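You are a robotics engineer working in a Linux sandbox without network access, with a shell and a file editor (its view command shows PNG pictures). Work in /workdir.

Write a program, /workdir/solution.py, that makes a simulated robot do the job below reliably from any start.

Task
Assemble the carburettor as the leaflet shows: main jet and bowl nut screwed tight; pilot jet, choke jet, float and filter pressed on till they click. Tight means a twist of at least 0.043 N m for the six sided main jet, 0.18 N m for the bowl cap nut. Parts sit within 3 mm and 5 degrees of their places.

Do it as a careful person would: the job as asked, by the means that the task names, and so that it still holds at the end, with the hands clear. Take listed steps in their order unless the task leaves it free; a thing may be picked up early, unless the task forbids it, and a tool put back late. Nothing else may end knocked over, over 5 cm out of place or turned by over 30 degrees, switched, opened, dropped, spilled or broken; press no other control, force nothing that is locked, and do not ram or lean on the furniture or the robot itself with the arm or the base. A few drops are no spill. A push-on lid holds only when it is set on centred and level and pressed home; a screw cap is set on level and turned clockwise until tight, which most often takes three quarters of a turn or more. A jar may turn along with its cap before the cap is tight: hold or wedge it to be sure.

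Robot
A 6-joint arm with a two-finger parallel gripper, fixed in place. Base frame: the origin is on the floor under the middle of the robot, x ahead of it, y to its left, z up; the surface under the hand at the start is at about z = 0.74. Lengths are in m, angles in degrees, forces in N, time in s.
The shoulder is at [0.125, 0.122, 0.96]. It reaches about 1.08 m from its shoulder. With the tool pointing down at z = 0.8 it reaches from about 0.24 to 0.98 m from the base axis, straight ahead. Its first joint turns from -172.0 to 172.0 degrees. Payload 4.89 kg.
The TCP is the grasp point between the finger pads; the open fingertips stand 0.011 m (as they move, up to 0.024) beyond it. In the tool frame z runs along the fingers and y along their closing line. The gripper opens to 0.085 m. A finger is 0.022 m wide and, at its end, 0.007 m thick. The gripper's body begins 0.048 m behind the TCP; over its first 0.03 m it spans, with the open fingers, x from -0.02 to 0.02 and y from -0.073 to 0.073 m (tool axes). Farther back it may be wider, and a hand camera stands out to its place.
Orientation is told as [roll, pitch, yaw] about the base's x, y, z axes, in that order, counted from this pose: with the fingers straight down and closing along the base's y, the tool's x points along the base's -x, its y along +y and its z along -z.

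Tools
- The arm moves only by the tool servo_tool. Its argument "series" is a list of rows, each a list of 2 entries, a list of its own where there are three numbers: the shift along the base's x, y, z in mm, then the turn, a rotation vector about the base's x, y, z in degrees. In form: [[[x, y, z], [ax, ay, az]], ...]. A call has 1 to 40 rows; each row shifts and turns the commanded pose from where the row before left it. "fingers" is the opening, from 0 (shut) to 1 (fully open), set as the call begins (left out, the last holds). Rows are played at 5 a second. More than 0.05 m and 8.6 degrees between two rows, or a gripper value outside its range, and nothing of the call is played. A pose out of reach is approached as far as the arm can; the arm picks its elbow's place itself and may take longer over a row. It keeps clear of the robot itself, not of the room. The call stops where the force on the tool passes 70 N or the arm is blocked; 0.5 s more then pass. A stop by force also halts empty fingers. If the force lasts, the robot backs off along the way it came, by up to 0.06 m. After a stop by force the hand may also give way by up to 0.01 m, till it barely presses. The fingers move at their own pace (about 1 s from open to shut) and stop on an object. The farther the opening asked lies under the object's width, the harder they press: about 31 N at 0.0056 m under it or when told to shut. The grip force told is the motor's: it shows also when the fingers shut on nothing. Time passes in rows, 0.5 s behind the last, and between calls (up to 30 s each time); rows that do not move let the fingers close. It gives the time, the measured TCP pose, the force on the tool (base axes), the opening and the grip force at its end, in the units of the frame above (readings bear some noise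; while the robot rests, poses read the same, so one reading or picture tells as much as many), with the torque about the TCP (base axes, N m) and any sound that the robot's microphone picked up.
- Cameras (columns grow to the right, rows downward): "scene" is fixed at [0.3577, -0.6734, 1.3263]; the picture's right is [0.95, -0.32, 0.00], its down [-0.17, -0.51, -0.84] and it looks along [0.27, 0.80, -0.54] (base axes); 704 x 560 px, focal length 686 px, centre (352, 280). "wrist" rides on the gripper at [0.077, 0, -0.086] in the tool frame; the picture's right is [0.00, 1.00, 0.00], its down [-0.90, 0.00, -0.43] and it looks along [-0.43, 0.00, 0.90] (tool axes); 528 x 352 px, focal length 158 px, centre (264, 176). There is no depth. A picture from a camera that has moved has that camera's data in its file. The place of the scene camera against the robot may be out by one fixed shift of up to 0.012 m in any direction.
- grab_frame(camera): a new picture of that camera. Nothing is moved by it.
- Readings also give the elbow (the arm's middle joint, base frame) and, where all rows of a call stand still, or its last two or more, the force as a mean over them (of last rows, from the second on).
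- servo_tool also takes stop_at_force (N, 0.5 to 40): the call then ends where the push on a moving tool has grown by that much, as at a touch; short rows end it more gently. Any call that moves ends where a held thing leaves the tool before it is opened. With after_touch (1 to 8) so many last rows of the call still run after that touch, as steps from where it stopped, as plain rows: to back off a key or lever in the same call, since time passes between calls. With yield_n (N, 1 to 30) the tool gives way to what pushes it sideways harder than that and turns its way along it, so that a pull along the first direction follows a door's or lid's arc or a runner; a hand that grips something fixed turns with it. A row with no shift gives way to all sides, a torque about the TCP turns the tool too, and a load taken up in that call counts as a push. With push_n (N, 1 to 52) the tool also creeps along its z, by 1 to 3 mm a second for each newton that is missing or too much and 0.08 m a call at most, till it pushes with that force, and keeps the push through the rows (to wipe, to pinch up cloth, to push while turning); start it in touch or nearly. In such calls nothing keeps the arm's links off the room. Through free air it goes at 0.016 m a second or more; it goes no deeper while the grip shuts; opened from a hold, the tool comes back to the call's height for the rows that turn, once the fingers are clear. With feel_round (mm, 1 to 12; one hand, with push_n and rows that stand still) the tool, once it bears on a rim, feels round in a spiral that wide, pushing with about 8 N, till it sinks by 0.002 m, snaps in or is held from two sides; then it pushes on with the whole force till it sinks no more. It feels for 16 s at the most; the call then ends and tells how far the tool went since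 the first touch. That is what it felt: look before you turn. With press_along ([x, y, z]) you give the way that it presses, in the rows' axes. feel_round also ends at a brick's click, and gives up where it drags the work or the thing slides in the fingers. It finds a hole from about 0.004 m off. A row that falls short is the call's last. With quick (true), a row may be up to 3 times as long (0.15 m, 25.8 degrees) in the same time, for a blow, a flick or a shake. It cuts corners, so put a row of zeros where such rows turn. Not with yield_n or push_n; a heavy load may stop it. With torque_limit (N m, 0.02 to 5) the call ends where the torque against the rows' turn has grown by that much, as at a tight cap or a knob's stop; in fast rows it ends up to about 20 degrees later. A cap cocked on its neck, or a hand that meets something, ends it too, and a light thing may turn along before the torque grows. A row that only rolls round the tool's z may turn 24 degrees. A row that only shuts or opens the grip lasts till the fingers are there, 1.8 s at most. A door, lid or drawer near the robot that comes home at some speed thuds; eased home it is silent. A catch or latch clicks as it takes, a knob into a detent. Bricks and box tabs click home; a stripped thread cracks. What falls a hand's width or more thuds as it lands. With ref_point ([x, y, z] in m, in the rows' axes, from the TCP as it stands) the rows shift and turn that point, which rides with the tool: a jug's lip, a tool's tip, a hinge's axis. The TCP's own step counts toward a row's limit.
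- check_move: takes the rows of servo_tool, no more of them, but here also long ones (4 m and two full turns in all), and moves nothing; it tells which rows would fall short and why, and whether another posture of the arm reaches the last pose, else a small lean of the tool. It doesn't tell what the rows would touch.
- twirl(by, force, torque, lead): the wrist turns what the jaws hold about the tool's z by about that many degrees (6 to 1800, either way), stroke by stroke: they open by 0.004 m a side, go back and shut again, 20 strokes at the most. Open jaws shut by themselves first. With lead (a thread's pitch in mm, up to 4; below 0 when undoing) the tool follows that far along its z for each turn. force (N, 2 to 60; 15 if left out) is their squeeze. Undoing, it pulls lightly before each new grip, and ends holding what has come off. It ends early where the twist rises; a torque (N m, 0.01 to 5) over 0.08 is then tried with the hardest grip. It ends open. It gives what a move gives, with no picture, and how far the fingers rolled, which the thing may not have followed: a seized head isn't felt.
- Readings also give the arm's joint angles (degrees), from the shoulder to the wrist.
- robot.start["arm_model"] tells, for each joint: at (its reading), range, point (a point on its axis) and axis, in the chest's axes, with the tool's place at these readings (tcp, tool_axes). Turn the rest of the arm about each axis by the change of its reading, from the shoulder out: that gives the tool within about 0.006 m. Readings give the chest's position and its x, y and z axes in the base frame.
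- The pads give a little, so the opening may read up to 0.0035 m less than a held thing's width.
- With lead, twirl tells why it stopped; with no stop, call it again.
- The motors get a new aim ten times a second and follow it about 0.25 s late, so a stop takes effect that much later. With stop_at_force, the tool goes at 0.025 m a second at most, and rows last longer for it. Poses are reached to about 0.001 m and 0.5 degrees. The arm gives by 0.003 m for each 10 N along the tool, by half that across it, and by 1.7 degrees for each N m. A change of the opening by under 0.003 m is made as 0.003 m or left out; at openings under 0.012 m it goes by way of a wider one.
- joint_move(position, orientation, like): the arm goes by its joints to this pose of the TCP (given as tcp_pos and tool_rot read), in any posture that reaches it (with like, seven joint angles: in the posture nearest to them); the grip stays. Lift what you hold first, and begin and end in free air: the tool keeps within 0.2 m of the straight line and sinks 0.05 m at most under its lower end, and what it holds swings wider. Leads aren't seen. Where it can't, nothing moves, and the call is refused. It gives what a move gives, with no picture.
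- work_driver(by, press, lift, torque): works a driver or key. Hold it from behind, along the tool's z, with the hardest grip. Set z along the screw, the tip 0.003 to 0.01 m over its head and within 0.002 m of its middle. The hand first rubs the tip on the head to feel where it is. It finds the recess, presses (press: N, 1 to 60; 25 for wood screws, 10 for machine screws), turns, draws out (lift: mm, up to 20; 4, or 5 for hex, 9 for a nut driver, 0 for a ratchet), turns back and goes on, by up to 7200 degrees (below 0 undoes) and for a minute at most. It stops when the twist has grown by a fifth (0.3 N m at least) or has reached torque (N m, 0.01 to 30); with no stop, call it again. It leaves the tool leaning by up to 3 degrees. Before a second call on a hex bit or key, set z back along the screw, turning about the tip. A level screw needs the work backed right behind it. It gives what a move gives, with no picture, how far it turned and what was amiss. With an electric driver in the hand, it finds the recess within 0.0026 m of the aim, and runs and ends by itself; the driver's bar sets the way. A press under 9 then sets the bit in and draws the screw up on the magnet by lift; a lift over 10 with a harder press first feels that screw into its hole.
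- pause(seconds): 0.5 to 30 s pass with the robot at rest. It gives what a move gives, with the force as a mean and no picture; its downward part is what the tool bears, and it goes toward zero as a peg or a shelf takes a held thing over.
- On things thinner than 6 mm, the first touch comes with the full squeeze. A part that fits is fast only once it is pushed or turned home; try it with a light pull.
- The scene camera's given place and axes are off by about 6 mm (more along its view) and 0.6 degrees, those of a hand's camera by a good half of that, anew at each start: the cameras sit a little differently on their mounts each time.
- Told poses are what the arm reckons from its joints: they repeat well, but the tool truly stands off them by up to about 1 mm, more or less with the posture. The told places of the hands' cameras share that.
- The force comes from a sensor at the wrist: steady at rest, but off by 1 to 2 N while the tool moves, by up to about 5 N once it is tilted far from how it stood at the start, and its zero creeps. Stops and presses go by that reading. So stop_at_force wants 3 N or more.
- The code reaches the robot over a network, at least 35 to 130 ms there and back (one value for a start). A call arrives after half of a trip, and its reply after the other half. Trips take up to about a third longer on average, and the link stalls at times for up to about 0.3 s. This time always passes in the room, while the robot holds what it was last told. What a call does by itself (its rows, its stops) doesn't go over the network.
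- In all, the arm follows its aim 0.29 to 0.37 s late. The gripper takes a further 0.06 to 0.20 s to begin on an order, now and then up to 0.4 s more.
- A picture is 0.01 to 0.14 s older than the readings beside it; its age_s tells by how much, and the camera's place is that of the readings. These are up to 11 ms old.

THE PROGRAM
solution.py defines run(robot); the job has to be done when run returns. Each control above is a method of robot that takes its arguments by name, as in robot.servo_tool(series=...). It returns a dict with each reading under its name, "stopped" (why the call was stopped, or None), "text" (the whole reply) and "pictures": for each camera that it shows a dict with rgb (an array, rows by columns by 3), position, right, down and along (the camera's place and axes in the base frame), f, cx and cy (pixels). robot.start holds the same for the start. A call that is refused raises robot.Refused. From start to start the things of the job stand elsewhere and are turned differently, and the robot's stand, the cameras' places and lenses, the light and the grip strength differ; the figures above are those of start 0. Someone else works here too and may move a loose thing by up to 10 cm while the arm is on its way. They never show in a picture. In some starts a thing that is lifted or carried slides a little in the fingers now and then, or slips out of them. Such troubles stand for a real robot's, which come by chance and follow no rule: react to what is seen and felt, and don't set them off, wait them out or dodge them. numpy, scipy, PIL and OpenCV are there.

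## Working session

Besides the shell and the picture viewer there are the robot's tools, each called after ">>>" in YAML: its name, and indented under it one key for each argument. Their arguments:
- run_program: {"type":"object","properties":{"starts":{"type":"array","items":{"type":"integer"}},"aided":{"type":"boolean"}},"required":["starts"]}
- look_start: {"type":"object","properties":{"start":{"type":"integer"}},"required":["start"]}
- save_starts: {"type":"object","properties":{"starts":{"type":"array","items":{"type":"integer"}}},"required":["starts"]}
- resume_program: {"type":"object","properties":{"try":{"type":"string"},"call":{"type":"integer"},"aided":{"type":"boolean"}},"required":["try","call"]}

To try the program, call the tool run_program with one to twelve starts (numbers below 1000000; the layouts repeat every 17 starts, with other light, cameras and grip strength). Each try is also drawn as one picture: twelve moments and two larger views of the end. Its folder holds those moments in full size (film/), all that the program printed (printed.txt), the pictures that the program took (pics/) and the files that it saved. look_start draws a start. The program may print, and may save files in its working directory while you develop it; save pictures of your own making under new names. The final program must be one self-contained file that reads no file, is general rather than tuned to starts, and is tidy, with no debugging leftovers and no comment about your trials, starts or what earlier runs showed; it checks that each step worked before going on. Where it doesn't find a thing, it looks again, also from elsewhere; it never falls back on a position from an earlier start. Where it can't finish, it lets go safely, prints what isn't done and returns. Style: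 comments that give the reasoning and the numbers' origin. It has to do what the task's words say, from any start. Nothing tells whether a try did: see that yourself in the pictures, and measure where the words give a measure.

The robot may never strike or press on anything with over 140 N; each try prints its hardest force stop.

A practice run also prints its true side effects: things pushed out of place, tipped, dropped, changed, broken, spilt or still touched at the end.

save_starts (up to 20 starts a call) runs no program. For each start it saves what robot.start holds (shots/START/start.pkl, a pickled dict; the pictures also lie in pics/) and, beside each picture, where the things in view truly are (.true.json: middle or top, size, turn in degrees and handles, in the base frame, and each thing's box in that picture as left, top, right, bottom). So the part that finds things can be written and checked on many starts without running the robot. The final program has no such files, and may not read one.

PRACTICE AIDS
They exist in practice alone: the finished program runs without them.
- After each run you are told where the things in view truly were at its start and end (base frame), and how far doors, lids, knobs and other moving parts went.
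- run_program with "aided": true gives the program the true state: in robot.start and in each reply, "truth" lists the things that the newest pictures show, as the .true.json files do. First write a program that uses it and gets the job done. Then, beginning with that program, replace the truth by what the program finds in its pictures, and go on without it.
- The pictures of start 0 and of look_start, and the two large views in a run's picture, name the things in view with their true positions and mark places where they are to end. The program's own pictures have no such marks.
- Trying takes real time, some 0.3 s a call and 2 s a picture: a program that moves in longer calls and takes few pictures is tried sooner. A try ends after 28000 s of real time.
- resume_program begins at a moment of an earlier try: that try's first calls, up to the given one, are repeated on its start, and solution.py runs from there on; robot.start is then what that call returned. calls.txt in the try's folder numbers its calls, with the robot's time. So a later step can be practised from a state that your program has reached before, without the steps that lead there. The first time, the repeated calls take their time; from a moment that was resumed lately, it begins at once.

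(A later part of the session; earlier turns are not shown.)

```bash
cd /workdir && ls && wc -l src/*.py && cat build.sh final.sh
```

```text
build.sh
dev
final.sh
pics
runs
shots
solution.py
src
start0
v
   179 src/a_geom.py
    83 src/b_models.py
   161 src/c_arm.py
    88 src/d_hand.py
   332 src/e_vision.py
   255 src/f_find.py
   319 src/g_world.py
   217 src/h_plan.py
   380 src/i_job.py
    53 src/j_dev.py
  2067 total
#!/bin/bash
# build.sh [extra files]: concatenates the modules into solution.py
cd /workdir; cat "$@" > solution.py; python3 -c "import ast;ast.parse(open('solution.py').read())"
#!/bin/bash
# final.sh: the program without development lines
cd /workdir; cat src/[a-i]_*.py | grep -v '# DEV$' > solution.py; python3 -c "import ast;ast.parse(open('solution.py').read())"; grep -n 'DEV\|log(' solution.py | grep -v np.log; wc -l solution.py
```

```bash
cd /workdir && cat src/a_geom.py src/b_models.py
```

```text
from contextlib import suppress
from functools import cache
from itertools import islice, product
from typing import NamedTuple

import cv2
import numpy as np
from scipy import ndimage
from scipy.spatial import ConvexHull, cKDTree
from scipy.spatial.transform import Rotation

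# ---------------------------------------------------------------------------
# Poses: 4 x 4 matrices, lengths in mm, angles in degrees.
# ---------------------------------------------------------------------------

def shift(x=0.0, y=0.0, z=0.0):
    T = np.eye(4)
    T[:3, 3] = x, y, z
    return T


def turn(x=0.0, y=0.0, z=0.0):
    """Rotation by the rotation vector (x, y, z)."""
    T = np.eye(4)
    T[:3, :3] = Rotation.from_rotvec([x, y, z], degrees=True).as_matrix()
    return T


def twist(v):
    """Pose from six numbers: a shift and a rotation vector."""
    return shift(*v[:3]) @ turn(*v[3:6])


def rotvec(T):
    return Rotation.from_matrix(T[:3, :3]).as_rotvec(degrees=True)


def inv(T):
    out = np.eye(4)
    out[:3, :3] = T[:3, :3].T
    out[:3, 3] = -T[:3, :3].T @ T[:3, 3]
    return out


def apply(T, points):
    return np.asarray(points, float) @ T[:3, :3].T + T[:3, 3]


def heading(v):
    return np.degrees(np.arctan2(v[1], v[0]))


def wrap(angle, period=360.0):
    return (angle + period / 2) % period - period / 2


def norm(v):
    return np.linalg.norm(v, axis=-1)


# ---------------------------------------------------------------------------
# Shapes: every thing is a union of convex solids, each with a colour.
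# ---------------------------------------------------------------------------

def box(x0, x1, y0, y1, z0, z1):
    return np.array([(x, y, z) for x in (x0, x1) for y in (y0, y1) for z in (z0, z1)], float)


def lathe(profile, x=0.0, y=0.0, sides=24):
    """Corners of an upright round (or six-sided) solid; profile is [(radius, z), ...]."""
    a = np.arange(sides) * 2 * np.pi / sides
    return np.vstack([np.c_[x + r * np.cos(a), y + r * np.sin(a), np.full(sides, z)]
                      for r, z in profile])


def rod(r, z0, z1, x=0.0, y=0.0, sides=24):
    return lathe([(r, z0), (r, z1)], x, y, sides)


def outline(hx, hy, r, steps=5):
    """Corners of a rectangle with half sides hx, hy and corner radius r."""
    a = np.linspace(0, np.pi / 2, steps)
    quarter = np.c_[hx - r + r * np.cos(a), hy - r + r * np.sin(a)]
    return np.vstack([quarter, quarter[::-1] * (-1, 1), -quarter, quarter[::-1] * (1, -1)])


def slab(corners, z0, z1):
    return np.vstack([np.c_[corners, np.full(len(corners), z)] for z in (z0, z1)])


def ring(outer, inner, z0, z1):
    """A flat ring between two outlines, cut into convex pieces."""
    return [slab(np.array([outer[i - 1], outer[i], inner[i], inner[i - 1]]), z0, z1)
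            for i in range(len(outer))]


class Shape:
    """Solids [(colour, corners), ...] with sample points along their edges."""

    def __init__(self, solids, spacing=1.0):
        self.solids, self.spacing = solids, spacing
        self.corners = np.vstack([c for _, c in solids])
        self.middle = (self.corners.min(0) + self.corners.max(0)) / 2
        self.radius = norm(self.corners - self.middle).max()
        stops = np.cumsum([len(c) for _, c in solids])
        self.spans = [slice(stop - len(c), stop) for stop, (_, c) in zip(stops, solids)]
        self.centres = np.array([c.mean(0) for _, c in solids])
        planes, ends, normals, base = [], [], [], 0
        for _, corners in solids:
            hull = ConvexHull(corners)
            planes.append(np.unique(hull.equations.round(5), axis=0))
            for i, (simplex, neighbours) in enumerate(zip(hull.simplices, hull.neighbors)):
                for m, j in enumerate(neighbours):
                    n1, n2 = hull.equations[i, :3], hull.equations[j, :3]
                    if j > i and n1 @ n2 < 0.9999:
                        ends.append(base + np.delete(simplex, m))
                        normals.append((n1, n2))
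            base += len(corners)
        self.first_plane = np.cumsum([0] + [len(p) for p in planes[:-1]])
        self.planes = np.vstack(planes)
        ends = np.array(ends)
        length = norm(self.corners[ends[:, 1]] - self.corners[ends[:, 0]])
        count = np.maximum(np.round(length / spacing), 1).astype(int)
        edge = np.repeat(np.arange(len(ends)), count)
        part = np.concatenate([(np.arange(n) + 0.5) / n for n in count])
        a, b = self.corners[ends[edge, 0]], self.corners[ends[edge, 1]]
        points = a + part[:, None] * (b - a)
        n1, n2 = np.array(normals)[edge].transpose(1, 0, 2)
        # A seam where two solids meet flush shows no edge.
        sharp = (n1 * n2).sum(1) < 0.8
        covered = (self.contains(points + 0.03 * n1 - 0.03 * n2)
                   | self.contains(points + 0.03 * n2 - 0.03 * n1))
        real = ~(sharp & covered & ~self.contains(points + 0.03 * (n1 + n2)))
        self.points, self.n1, self.n2, self.sharp = points[real], n1[real], n2[real], sharp[real]
        self.tangents = ((b - a) / length[edge, None])[real]

    def back_to_front(self, eye):
        return np.argsort(self.centres @ (eye - self.middle))

    def distances(self, points):
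        """Signed distance of the points to each solid (too small beside its corners)."""
        return np.maximum.reduceat(points @ self.planes[:, :3].T + self.planes[:, 3],
                                   self.first_plane, axis=1)

    def contains(self, points):
        return self.distances(points).min(1) < 0

    def skin(self, spacing):
        """Points spread over the outer faces."""
        points = []
        for _, corners in self.solids:
            for a, b, c in corners[ConvexHull(corners).simplices]:
                n = int(max(norm(np.array([b - a, c - a, c - b]))) / spacing) + 1
                u, v = np.mgrid[:n + 1, :n + 1].reshape(2, -1, 1) / n
                points.append((a + u * (b - a) + v * (c - a))[(u + v)[:, 0] < 1.001])
        points = np.vstack(points)
        points = points[np.unique((points / spacing).round(), axis=0, return_index=True)[1]]
        return np.vstack([self.corners, points[self.distances(points).min(1) > -0.2]])

    def hides(self, points, eye):
        """Which points are hidden from the eye by one of the solids."""
        rays = eye - points
        rays /= norm(rays)[:, None]
        # The ray starts 0.4 mm out, and the solids are shrunk by 0.03 mm, so that
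        # an edge isn't hidden by its own faces.
        height = (points + 0.4 * rays) @ self.planes[:, :3].T + self.planes[:, 3] + 0.03
        slope = rays @ self.planes[:, :3].T
        cross = -height / np.where(np.abs(slope) < 1e-9, 1e-9, slope)
        entering = slope <= -1e-9
        enter = np.maximum.reduceat(np.where(entering, cross, 0.0), self.first_plane, axis=1)
        leave = np.minimum.reduceat(np.where(entering, 1e9, cross), self.first_plane, axis=1)
        return (np.maximum(enter, 0) < leave).any(1)

    def seen_edges(self, eye):
        """Indices of the edge samples that show from the eye (in the shape's frame)."""
        rays = eye - self.points
        front1, front2 = (rays * self.n1).sum(1) > 0, (rays * self.n2).sum(1) > 0
        index = np.flatnonzero((front1 != front2) | (front1 & self.sharp))
        return index[~self.hides(self.points[index], eye)]


# ---------------------------------------------------------------------------
# The things. Sizes are measured from camera pictures, to about 0.2 mm.
# A part's z runs along its axis as assembled, from its lower end up.
# ---------------------------------------------------------------------------

def along_y(corners, z):
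    return apply(shift(z=z) @ turn(x=-90), corners)


def along_x(corners, y, z):
    return apply(shift(y=y, z=z) @ turn(y=90), corners)


def body_solids():
    """Origin on the table under the tower; x points to the forks and the leaflet."""
    solids = [('red', box(-49.7, 49.7, -64.8, 64.8, 0, 6)),
              ('grey', rod(15.5, 6, 60)),
              ('grey', slab(outline(33.1, 29.1, 6), 75, 80)),
              ('grey', slab(outline(29.6, 25.6, 3.1), 80, 84)),
              ('grey', box(-22, 22, -20, 20, 60, 75)),
              ('grey', box(19.2, 33.2, -57.5, -20, 68, 73)),
              ('brass', rod(2.55, 73, 85.5, 26.1, -50.5)),
              ('grey', along_y(rod(24.1, 33, 54.3, sides=40), 51.8)),
              ('grey', along_y(lathe([(17.4, 27), (24.1, 33)], sides=40), 51.8)),
              ('grey', along_y(rod(17.4, -51.6, 33, sides=40), 51.8)),
              ('brass', along_x(rod(5, -39, -35, sides=6), 0, 51.8)),
              ('black', along_x(rod(3, -35, -26), 0, 51.8)),
              ('grey', along_x(rod(4.7, -26, -10), 0, 51.8))]
    solids += [('steel', rod(5.5, 6, 10, x, y, 6)) for x in (-39.2, 39.2) for y in (-54.1, 54.1)]
    # Choke socket, pilot socket, tower and needle seat, each with its dark bore.
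    for colour, x, y, r, bore, top in (('grey', -21, -13, 6, 3.4, 93), ('grey', -21, 13, 5.25, 2.55, 92.7),
                                       ('grey', 0, 0, 7, 4.8, 118), ('brass', 16, 0, 5, 2.85, 92)):
        solids += [(colour, rod(r, 84, top, x, y)), ('black', rod(bore, top - 1, top + 0.1, x, y))]
    for y in (-17, 17):
        solids += [('grey', box(x0, x1, y - 1.9, y + 1.9, z0, z1)) for x0, x1, z0, z1 in
                   ((20.5, 28.5, 84, 98.9), (20.5, 22.65, 98.9, 104.4), (26.35, 28.5, 98.9, 104.4))]
    return solids


def float_solids():
    """Two black lobes, joined by a brass plate to the steel hinge pin."""
    solids = []
    for side in (-1, 1):
        middle = (side * 15.85, -5.35)
        solids.append(('black', np.vstack([slab(outline(6.45, 15.15, 2, 3) + middle, 1.2, 17.4),
                                           slab(outline(5.25, 13.95, 1, 3) + middle, 0, 18.6)])))
    return solids + [('steel', along_x(rod(1.5, -20, 20, sides=16), 17.6, 12.2)),
                     ('brass', box(-12.3, 12.3, 4.7, 17.6, 11.7, 12.7))]


def circle(r):
    return rod(r, 0, 1)[:24, :2]


SHAPES = {name: Shape(solids, spacing) for name, spacing, solids in (
    ('body', 1.5, body_solids()),
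    ('choke jet', 0.8, [('steel', lathe([(2.1, 0), (2.6, 0.5), (2.6, 8.2)])), ('green', rod(4.9, 8.2, 19))]),
    ('pilot jet', 0.8, [('brass', lathe([(1.35, 0), (1.85, 0.5), (1.85, 8)])), ('brass', rod(3.9, 8, 19))]),
    ('needle', 0.8, [('pink', lathe([(1, 0), (2.2, 3)])), ('steel', lathe([(2.5, 3), (2.5, 15.1), (2.1, 15.5)]))]),
    ('tube', 0.8, [('brass', rod(3.4, 0, 26)), ('brass', rod(5.5, 26, 32)), ('brass', rod(2.6, 31, 32.1))]),
    ('main jet', 0.8, [('brass', lathe([(2.1, 0), (2.5, 0.4), (2.5, 4.7)])),
                       ('brass', apply(turn(z=30), rod(5.15, 4.7, 12.6, sides=6)))]),
    ('float', 1.0, float_solids()),
    ('gasket', 1.5, [('orange', c) for c in ring(outline(30.1, 34, 7), outline(26.1, 30, 3), 0, 1.5)]),
    ('bowl', 1.5, [('grey', c) for c in ring(outline(29.1, 33.2, 6.2, 3), outline(26.3, 30.4, 3.4, 3), 0, 28.5)]
     + [('grey', slab(outline(29.1, 33.2, 6.2, 3), 28.5, 31)), ('black', rod(7.2, 30, 31.1)),
        ('black', slab(outline(26.4, 30.5, 3.4, 3), 28.4, 29)), ('black', rod(7.2, 28.2, 28.4))]),
    ('washer', 1.0, [('red', c) for c in ring(circle(12.1), circle(7.35), 0, 2)]),
    ('nut', 1.0, [('brass', apply(turn(z=30), lathe([(12.7, 0), (12.7, 21.1), (11.3, 23)], sides=6))),
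                  ('brass', rod(7.1, -0.1, 1))]),
    ('filter', 1.0, [('black', rod(6.3, 0, 15.2)), ('white', rod(3, 42, 52)),
                     ('cream', lathe([(9, 15.2), (11, 17.2), (11, 40), (9, 42)]))]),
    ('jet block', 4.0, [('wood', box(-70, 70, -50, 50, 0, 10)), ('wood', box(43, 47, 9, 41, 10, 17))]),
    ('ribbed board', 3.0, [('wood', box(-45, 45, -20, 20, 0, 6)), ('wood', box(-45, 45, -16, -8, 6, 14)),
                           ('wood', box(-45, 45, 8, 16, 6, 14))]),
    ('peg block', 3.0, [('wood', box(-25, 25, -25, 25, 0, 10)), ('wood', rod(2.5, 10, 17))]),
    ('fuse block', 4.0, [('pine', box(-65, 65, -55, 55, 0, 16)), ('pine', box(-48, 48, -38, 38, 16, 24))]),
    ('leaflet', 8.0, [('white', np.array([(x, y, z) for x, z in ((0, 0), (193, 0), (193, 265))
                                          for y in (-210, 210)], float))]),
)}
SHAPES['other leaflet'] = SHAPES['leaflet']
```

```bash
cd /workdir && cat src/h_plan.py
```

```text
# ---------------------------------------------------------------------------
# How each part is held and where it goes.
# ---------------------------------------------------------------------------

def grasps(width, z, x=0.0, tilt=0.0, along=0.0, spin=0.0):
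    """A grasp with the camera on either side, as (tool pose in the part's frame, width).

    The fingers close along the part's y, after a spin about its axis. They come from its top,
    or tilted from there toward its x. The point `along` mm from the middle of the pads' tip
    edge is at (x, z) of the part.
    """
    G = turn(z=spin) @ shift(x, 0, z) @ turn(y=tilt) @ shift(-along, 0, fingertip(width)) @ DOWN
    return [(G, width), (G @ turn(z=180), width)]


def lying_grasps(width, z, depth):
    """Grasps of a lying part round the point z of its axis, reaching `depth` below the axis.

    They take it in the corner of the pads, with the hand tilted, so that the same tilt the
    other way stands it upright.
    """
    found = []
    for tilt in (45, 38, 52, 32, 62):
        slope = np.tan(np.radians(tilt))
        found += grasps(width, z + np.clip(depth * (slope - 1 / slope) / 2, -4, 4), -depth, tilt, -11)
    return found


def flat_grasps(width, spin=0):
    """Grasps of a thin, flat part by its edge.

    The pads' tips are bevelled by 2 mm, so upright they have to reach under the part. Where it lies
    flat on something, only their corners get hold of it.
    """
    return (grasps(width, -3, spin=spin) + grasps(width, 0, tilt=45, along=11, spin=spin)
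            + grasps(width, 0, tilt=32, along=11, spin=spin))


def pinches(name, pose):
    """Grasps from all sides that only serve to lay a part elsewhere, as (drawback, grasp, width).

    Pinched askew or off its middle, the part turns in the fingers: that is the drawback.
    """
    shape = SHAPES[name]
    skin, middle = apply(pose, np.vstack([SKINS[name], shape.points])), apply(pose, shape.middle)
    low, height = skin[:, 2].min(), np.ptp(skin[:, 2])
    lying = abs(pose[2, 2]) < 0.5
    axis = heading(pose[:3, 2] if lying else pose[:3, 0])
    square = 90 if lying else min(SAME_AFTER.get(name, 15), 90)
    for yaw in range(0, 360, 15):
        frame = shift(*middle[:2], low + 0.3 + 0.2 * max(height - 10, 0)) @ turn(z=axis + yaw)
        reach = apply(inv(frame), skin)[:, 0].max()
        askew = abs(wrap(yaw - 90, square)) / 45 + 0.3 * (lying and abs(wrap(yaw, 180)) > 45)
        for tilt, step in product((0, -25, 25, -45, 45), np.linspace(-1, 1, 7)):
            # The pads' lowest point, which is a corner if they are tilted, moves along the part.
            along = step * (min(reach, 11) if tilt else 0.5 * reach + 7)
            tips = frame @ shift(along) @ turn(y=tilt) @ shift(-11 * np.sign(tilt))
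            x, y, z = apply(inv(tips), skin).T
            covered, firm = y[(np.abs(x) < 11) & (z > 0)], (np.abs(x) < 9.5) & (z > 2.5)
            # The flat of the pads has to meet the part before their bevel does, and the palm must clear it.
            if firm.any() and np.ptp(y[firm]) > max(np.ptp(covered) - 0.3, 0.6 * np.ptp(y)) and z.max() < 58:
                width = np.ptp(covered)
                off = norm(apply(inv(tips), middle)[::2] - (x[firm].mean(), z[firm].mean())) / shape.radius
                if width < FULL_OPENING - 10:
                    G = inv(pose) @ tips @ shift(y=covered.min() + width / 2) @ grasps(width, 0)[0][0]
                    yield askew + off + 0.02 * abs(along) + 0.01 * abs(tilt), G, width


class Fit(NamedTuple):
    """A part's place in the body's frame and how to get it there. Heights count from the seat."""
    seat: np.ndarray  # its pose when it's home
    turn: int         # the step in which it may be turned about its axis there (360: one way only)
    entry: float      # from this height on it can touch the body
    inside: float     # at this height it's surely past the rim
    release: float    # the hand takes it at least this deep
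    push: float       # the force that takes it past the rim (N)
    grasps: list


FITS = {
    'choke jet': Fit(shift(-21, -13, 84.5), 15, 8.5, 4.8, 3.2, 10, lying_grasps(9.8, 15, 4.4) + grasps(9.8, 11)),
    'pilot jet': Fit(shift(-21, 13, 84.5), 15, 8.2, 4.8, 3.2, 10, lying_grasps(7.8, 15, 3.4) + grasps(7.8, 11)),
    'needle': Fit(shift(16, 0, 83.3), 15, 8.7, 6.2, 4.7, 3.5,
                  grasps(5, 10, along=-5) + grasps(5, 10, along=-7.5) + lying_grasps(5, 12.5, 2.1)),
    'tube': Fit(shift(0, 0, 92.4), 15, 25.6, 14, 10, 8, grasps(11, 23.5) + lying_grasps(11, 29, 5)),
    'main jet': Fit(shift(0, 0, 120.1), 15, 4.7, 4.2, 2.6, 5, lying_grasps(10.3, 9.5, 4) + grasps(9, 5, spin=90)),
    'float': Fit(shift(6.9, 0, 88.2) @ turn(z=-90), 360, 6, 2.4, 0, 6, grasps(46, 4, 1, spin=90)),
    'gasket': Fit(shift(0, 0, 80) @ turn(z=90), 180, 4, 3.2, 1, 3, flat_grasps(68) + flat_grasps(60.2, 90)),
    'bowl': Fit(shift(0, 0, 81.5) @ turn(z=90), 180, 52, 7, 0, 8,
                grasps(58.2, 12, spin=90) + grasps(66.4, 12) + grasps(58.2, 20, spin=90) + grasps(66.4, 20)),
    'washer': Fit(shift(0, 0, 112.5), 15, 21, 4.9, 3.2, 3.5, flat_grasps(24.2)),
    'nut': Fit(shift(0, 0, 114), 15, 19, 13, 0, 6, grasps(22, 6, spin=90) + grasps(22, 12, spin=90)
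               + grasps(25.4, 17, -9, 45, -11)),
    'filter': Fit(shift(26.1, -50.5, 73.8), 15, 11.7, 5, 0, 10, lying_grasps(22, 29, 9.5) + grasps(22, 25)),
}
# Width across the flats, height of the fingertips over the part's lower end, how much higher it stands
# when it's put on, the squeeze (N), the twist (N m: 1.4 times the least that is asked) and the pitch.
THREADS = {'main jet': (9, 6.3, 2.4, 20, 0.06, 0.8), 'nut': (22, 6, 3.8, 25, 0.25, 1.0)}


@cache
def turns(step):
    return [turn(z=angle) for angle in range(0, 360, step)]


def usable(T, slant=0.2):
    """The fingers close about level, and the hand leans less than the 63 degrees at which it meets the table."""
    return abs(T[2, 1]) < slant and -T[2, 2] > 0.45


def rollovers(name, pose):
    """How often the part has to be rolled onto another side before one of its own grasps takes it."""
    return round(1 - pose[2, 2]) if name in ('float', 'bowl') else int(pose[2, 2] < -0.8)


def can_lay(name, rest, G, width):
    """Whether a hand that holds the part so can lay it in this way on a bare table."""
    pad = box(*hand_boxes(width)[0, :6])
    return any(usable(T) and apply(T, pad)[:, 2].min() > -0.8
               for T in (rest @ S @ G for S in turns(SAME_AFTER.get(name, 15))))


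def room_to_grasp(room, T, width, floor, spares=(10, 6), wanted=0.5):
    """The room on the way down to a part, and the opening that gives it."""
    best = -np.inf, None
    for spare in spares:
        # The gap between the fingers and the part counts as room too.
        least = min(room.from_above(T, (width, width + spare), wanted, floor), spare / 2 - 0.5)
        if least > best[0]:
            best = least, width + spare
        if least > 2.5:
            break
    return best


def ways_to_pick(name, pose, G, width, room):
    """[(room, part pose, opening), ...] for a grasp, the best first. The poses differ by the part's symmetry."""
    ways = []
    for P in (pose @ S for S in turns(SAME_AFTER.get(name, 15))):
        # A part that isn't round has to be taken as it leans.
        if usable(P @ G, 0.45 if name in SAME_AFTER else 0.2):
            least, opening = room_to_grasp(room, P @ G, width, underside(name, pose))
            ways.append((least - 0.003 * abs(room.arm.posture(P @ G)[1]), P, opening))
    return sorted(ways, key=lambda way: -way[0])


def ways_to_fit(name, body, G, width, room):
    """[(room, seat pose, height over the seat at which to let go), ...] for a grasp, the best first."""
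    fit, ways = FITS[name], []
    for S in (body @ fit.seat @ S for S in turns(fit.turn)):
        T = S @ G
        if usable(T):
            for height in sorted({0, fit.release / 2, fit.release}):
                least = min(room.from_above(raised(T, height), (width, width + 5), -1), 4)
                ways.append((least - 0.004 * abs(room.arm.posture(T)[1]) - 0.3 * height / fit.inside, S, height))
                if least > 1.5 or least < -8:
                    break
    return sorted(ways, key=lambda way: -way[0])


class Planner:
    """Chooses among a part's grasps by the room that the hand has where it lies and at its seat."""

    EASY = 1.0   # mm of room that are worth no detour

    def __init__(self, name, body, room):
        self.name, self.body, self.room = name, body, room
        self.fittings = {}

    def picks(self, pose):
        """All ways to pick the part up, as (merit, (grasp, width, part pose, opening))."""
        name = self.name
        for G, width in FITS[name].grasps:
            for least, P, opening in ways_to_pick(name, pose, G, width, self.room)[:1]:
                if least > 0:
                    yield min(least, 2.5), (G, width, P, opening)
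        for drawback, G, width in pinches(name, pose) if name not in SET_OUT_AT else ():
            least, opening = room_to_grasp(self.room, pose @ G, width, underside(name, pose), (10, 6, 4), -0.5)
            if least > -0.5:
                yield min(least, 2.6) - drawback, (G, width, pose, opening)

    def moves(self, pose):
        """[(pick, way of resting), ...] to lay the part anew, those that leave the least to do first."""
        name, rests = self.name, RESTS[self.name]
        # A small part on its head is leant over by 60 degrees: let go, it topples.
        if rollovers(name, pose) and name not in ('float', 'bowl'):
            rests = rests + [(resting(name, x=120), 360), (resting(name, y=-120), 360)]
        moves = [(merit - 5 * rollovers(name, rest[0]), pick, rest) for merit, pick in self.picks(pose)
                 for rest in rests if can_lay(name, rest[0], *pick[:2])]
        return [move[1:] for move in sorted(moves, key=lambda move: -move[0])]

    def direct(self, pose):
        """(room, grasp's number, pick, seat, height to let go) for the best way from the pose to the seat, or None."""
        plans = []
        for k, (G, width) in enumerate(FITS[self.name].grasps):
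            picks = ways_to_pick(self.name, pose, G, width, self.room)
            if picks and picks[0][0] > 0:
                if k not in self.fittings:
                    self.fittings[k] = ways_to_fit(self.name, self.body, G, width, self.room)
                for room, seat, height in self.fittings[k][:1]:
                    # At the seat all is known to half a millimetre, and a graze only ends the push early.
                    if room > -1.5:
                        plans.append((min(picks[0][0], room + 3), k, (G, width, *picks[0][1:]), seat, height))
            if plans and plans[-1][0] > 1.9:
                break
        return max(plans, key=lambda plan: plan[0] - 0.05 * plan[1], default=None)

    def eases(self, place, wanted):
        """Whether the part can go on from this place: to its seat with the wanted room, or else rolled over again."""
        left = rollovers(self.name, place)
        if left:
            return not wanted and any(rollovers(self.name, rest[0]) < left for _, rest in self.moves(place)[:1])
        # It won't lie there just as planned.
        nearly = (shift(*place[:3, 3] + (d, d, 0)) @ turn(z=2 * d) @ shift(*-place[:3, 3]) @ place for d in (0, -3, 3))
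        return all((self.direct(T) or [0])[0] > wanted for T in nearly)
```

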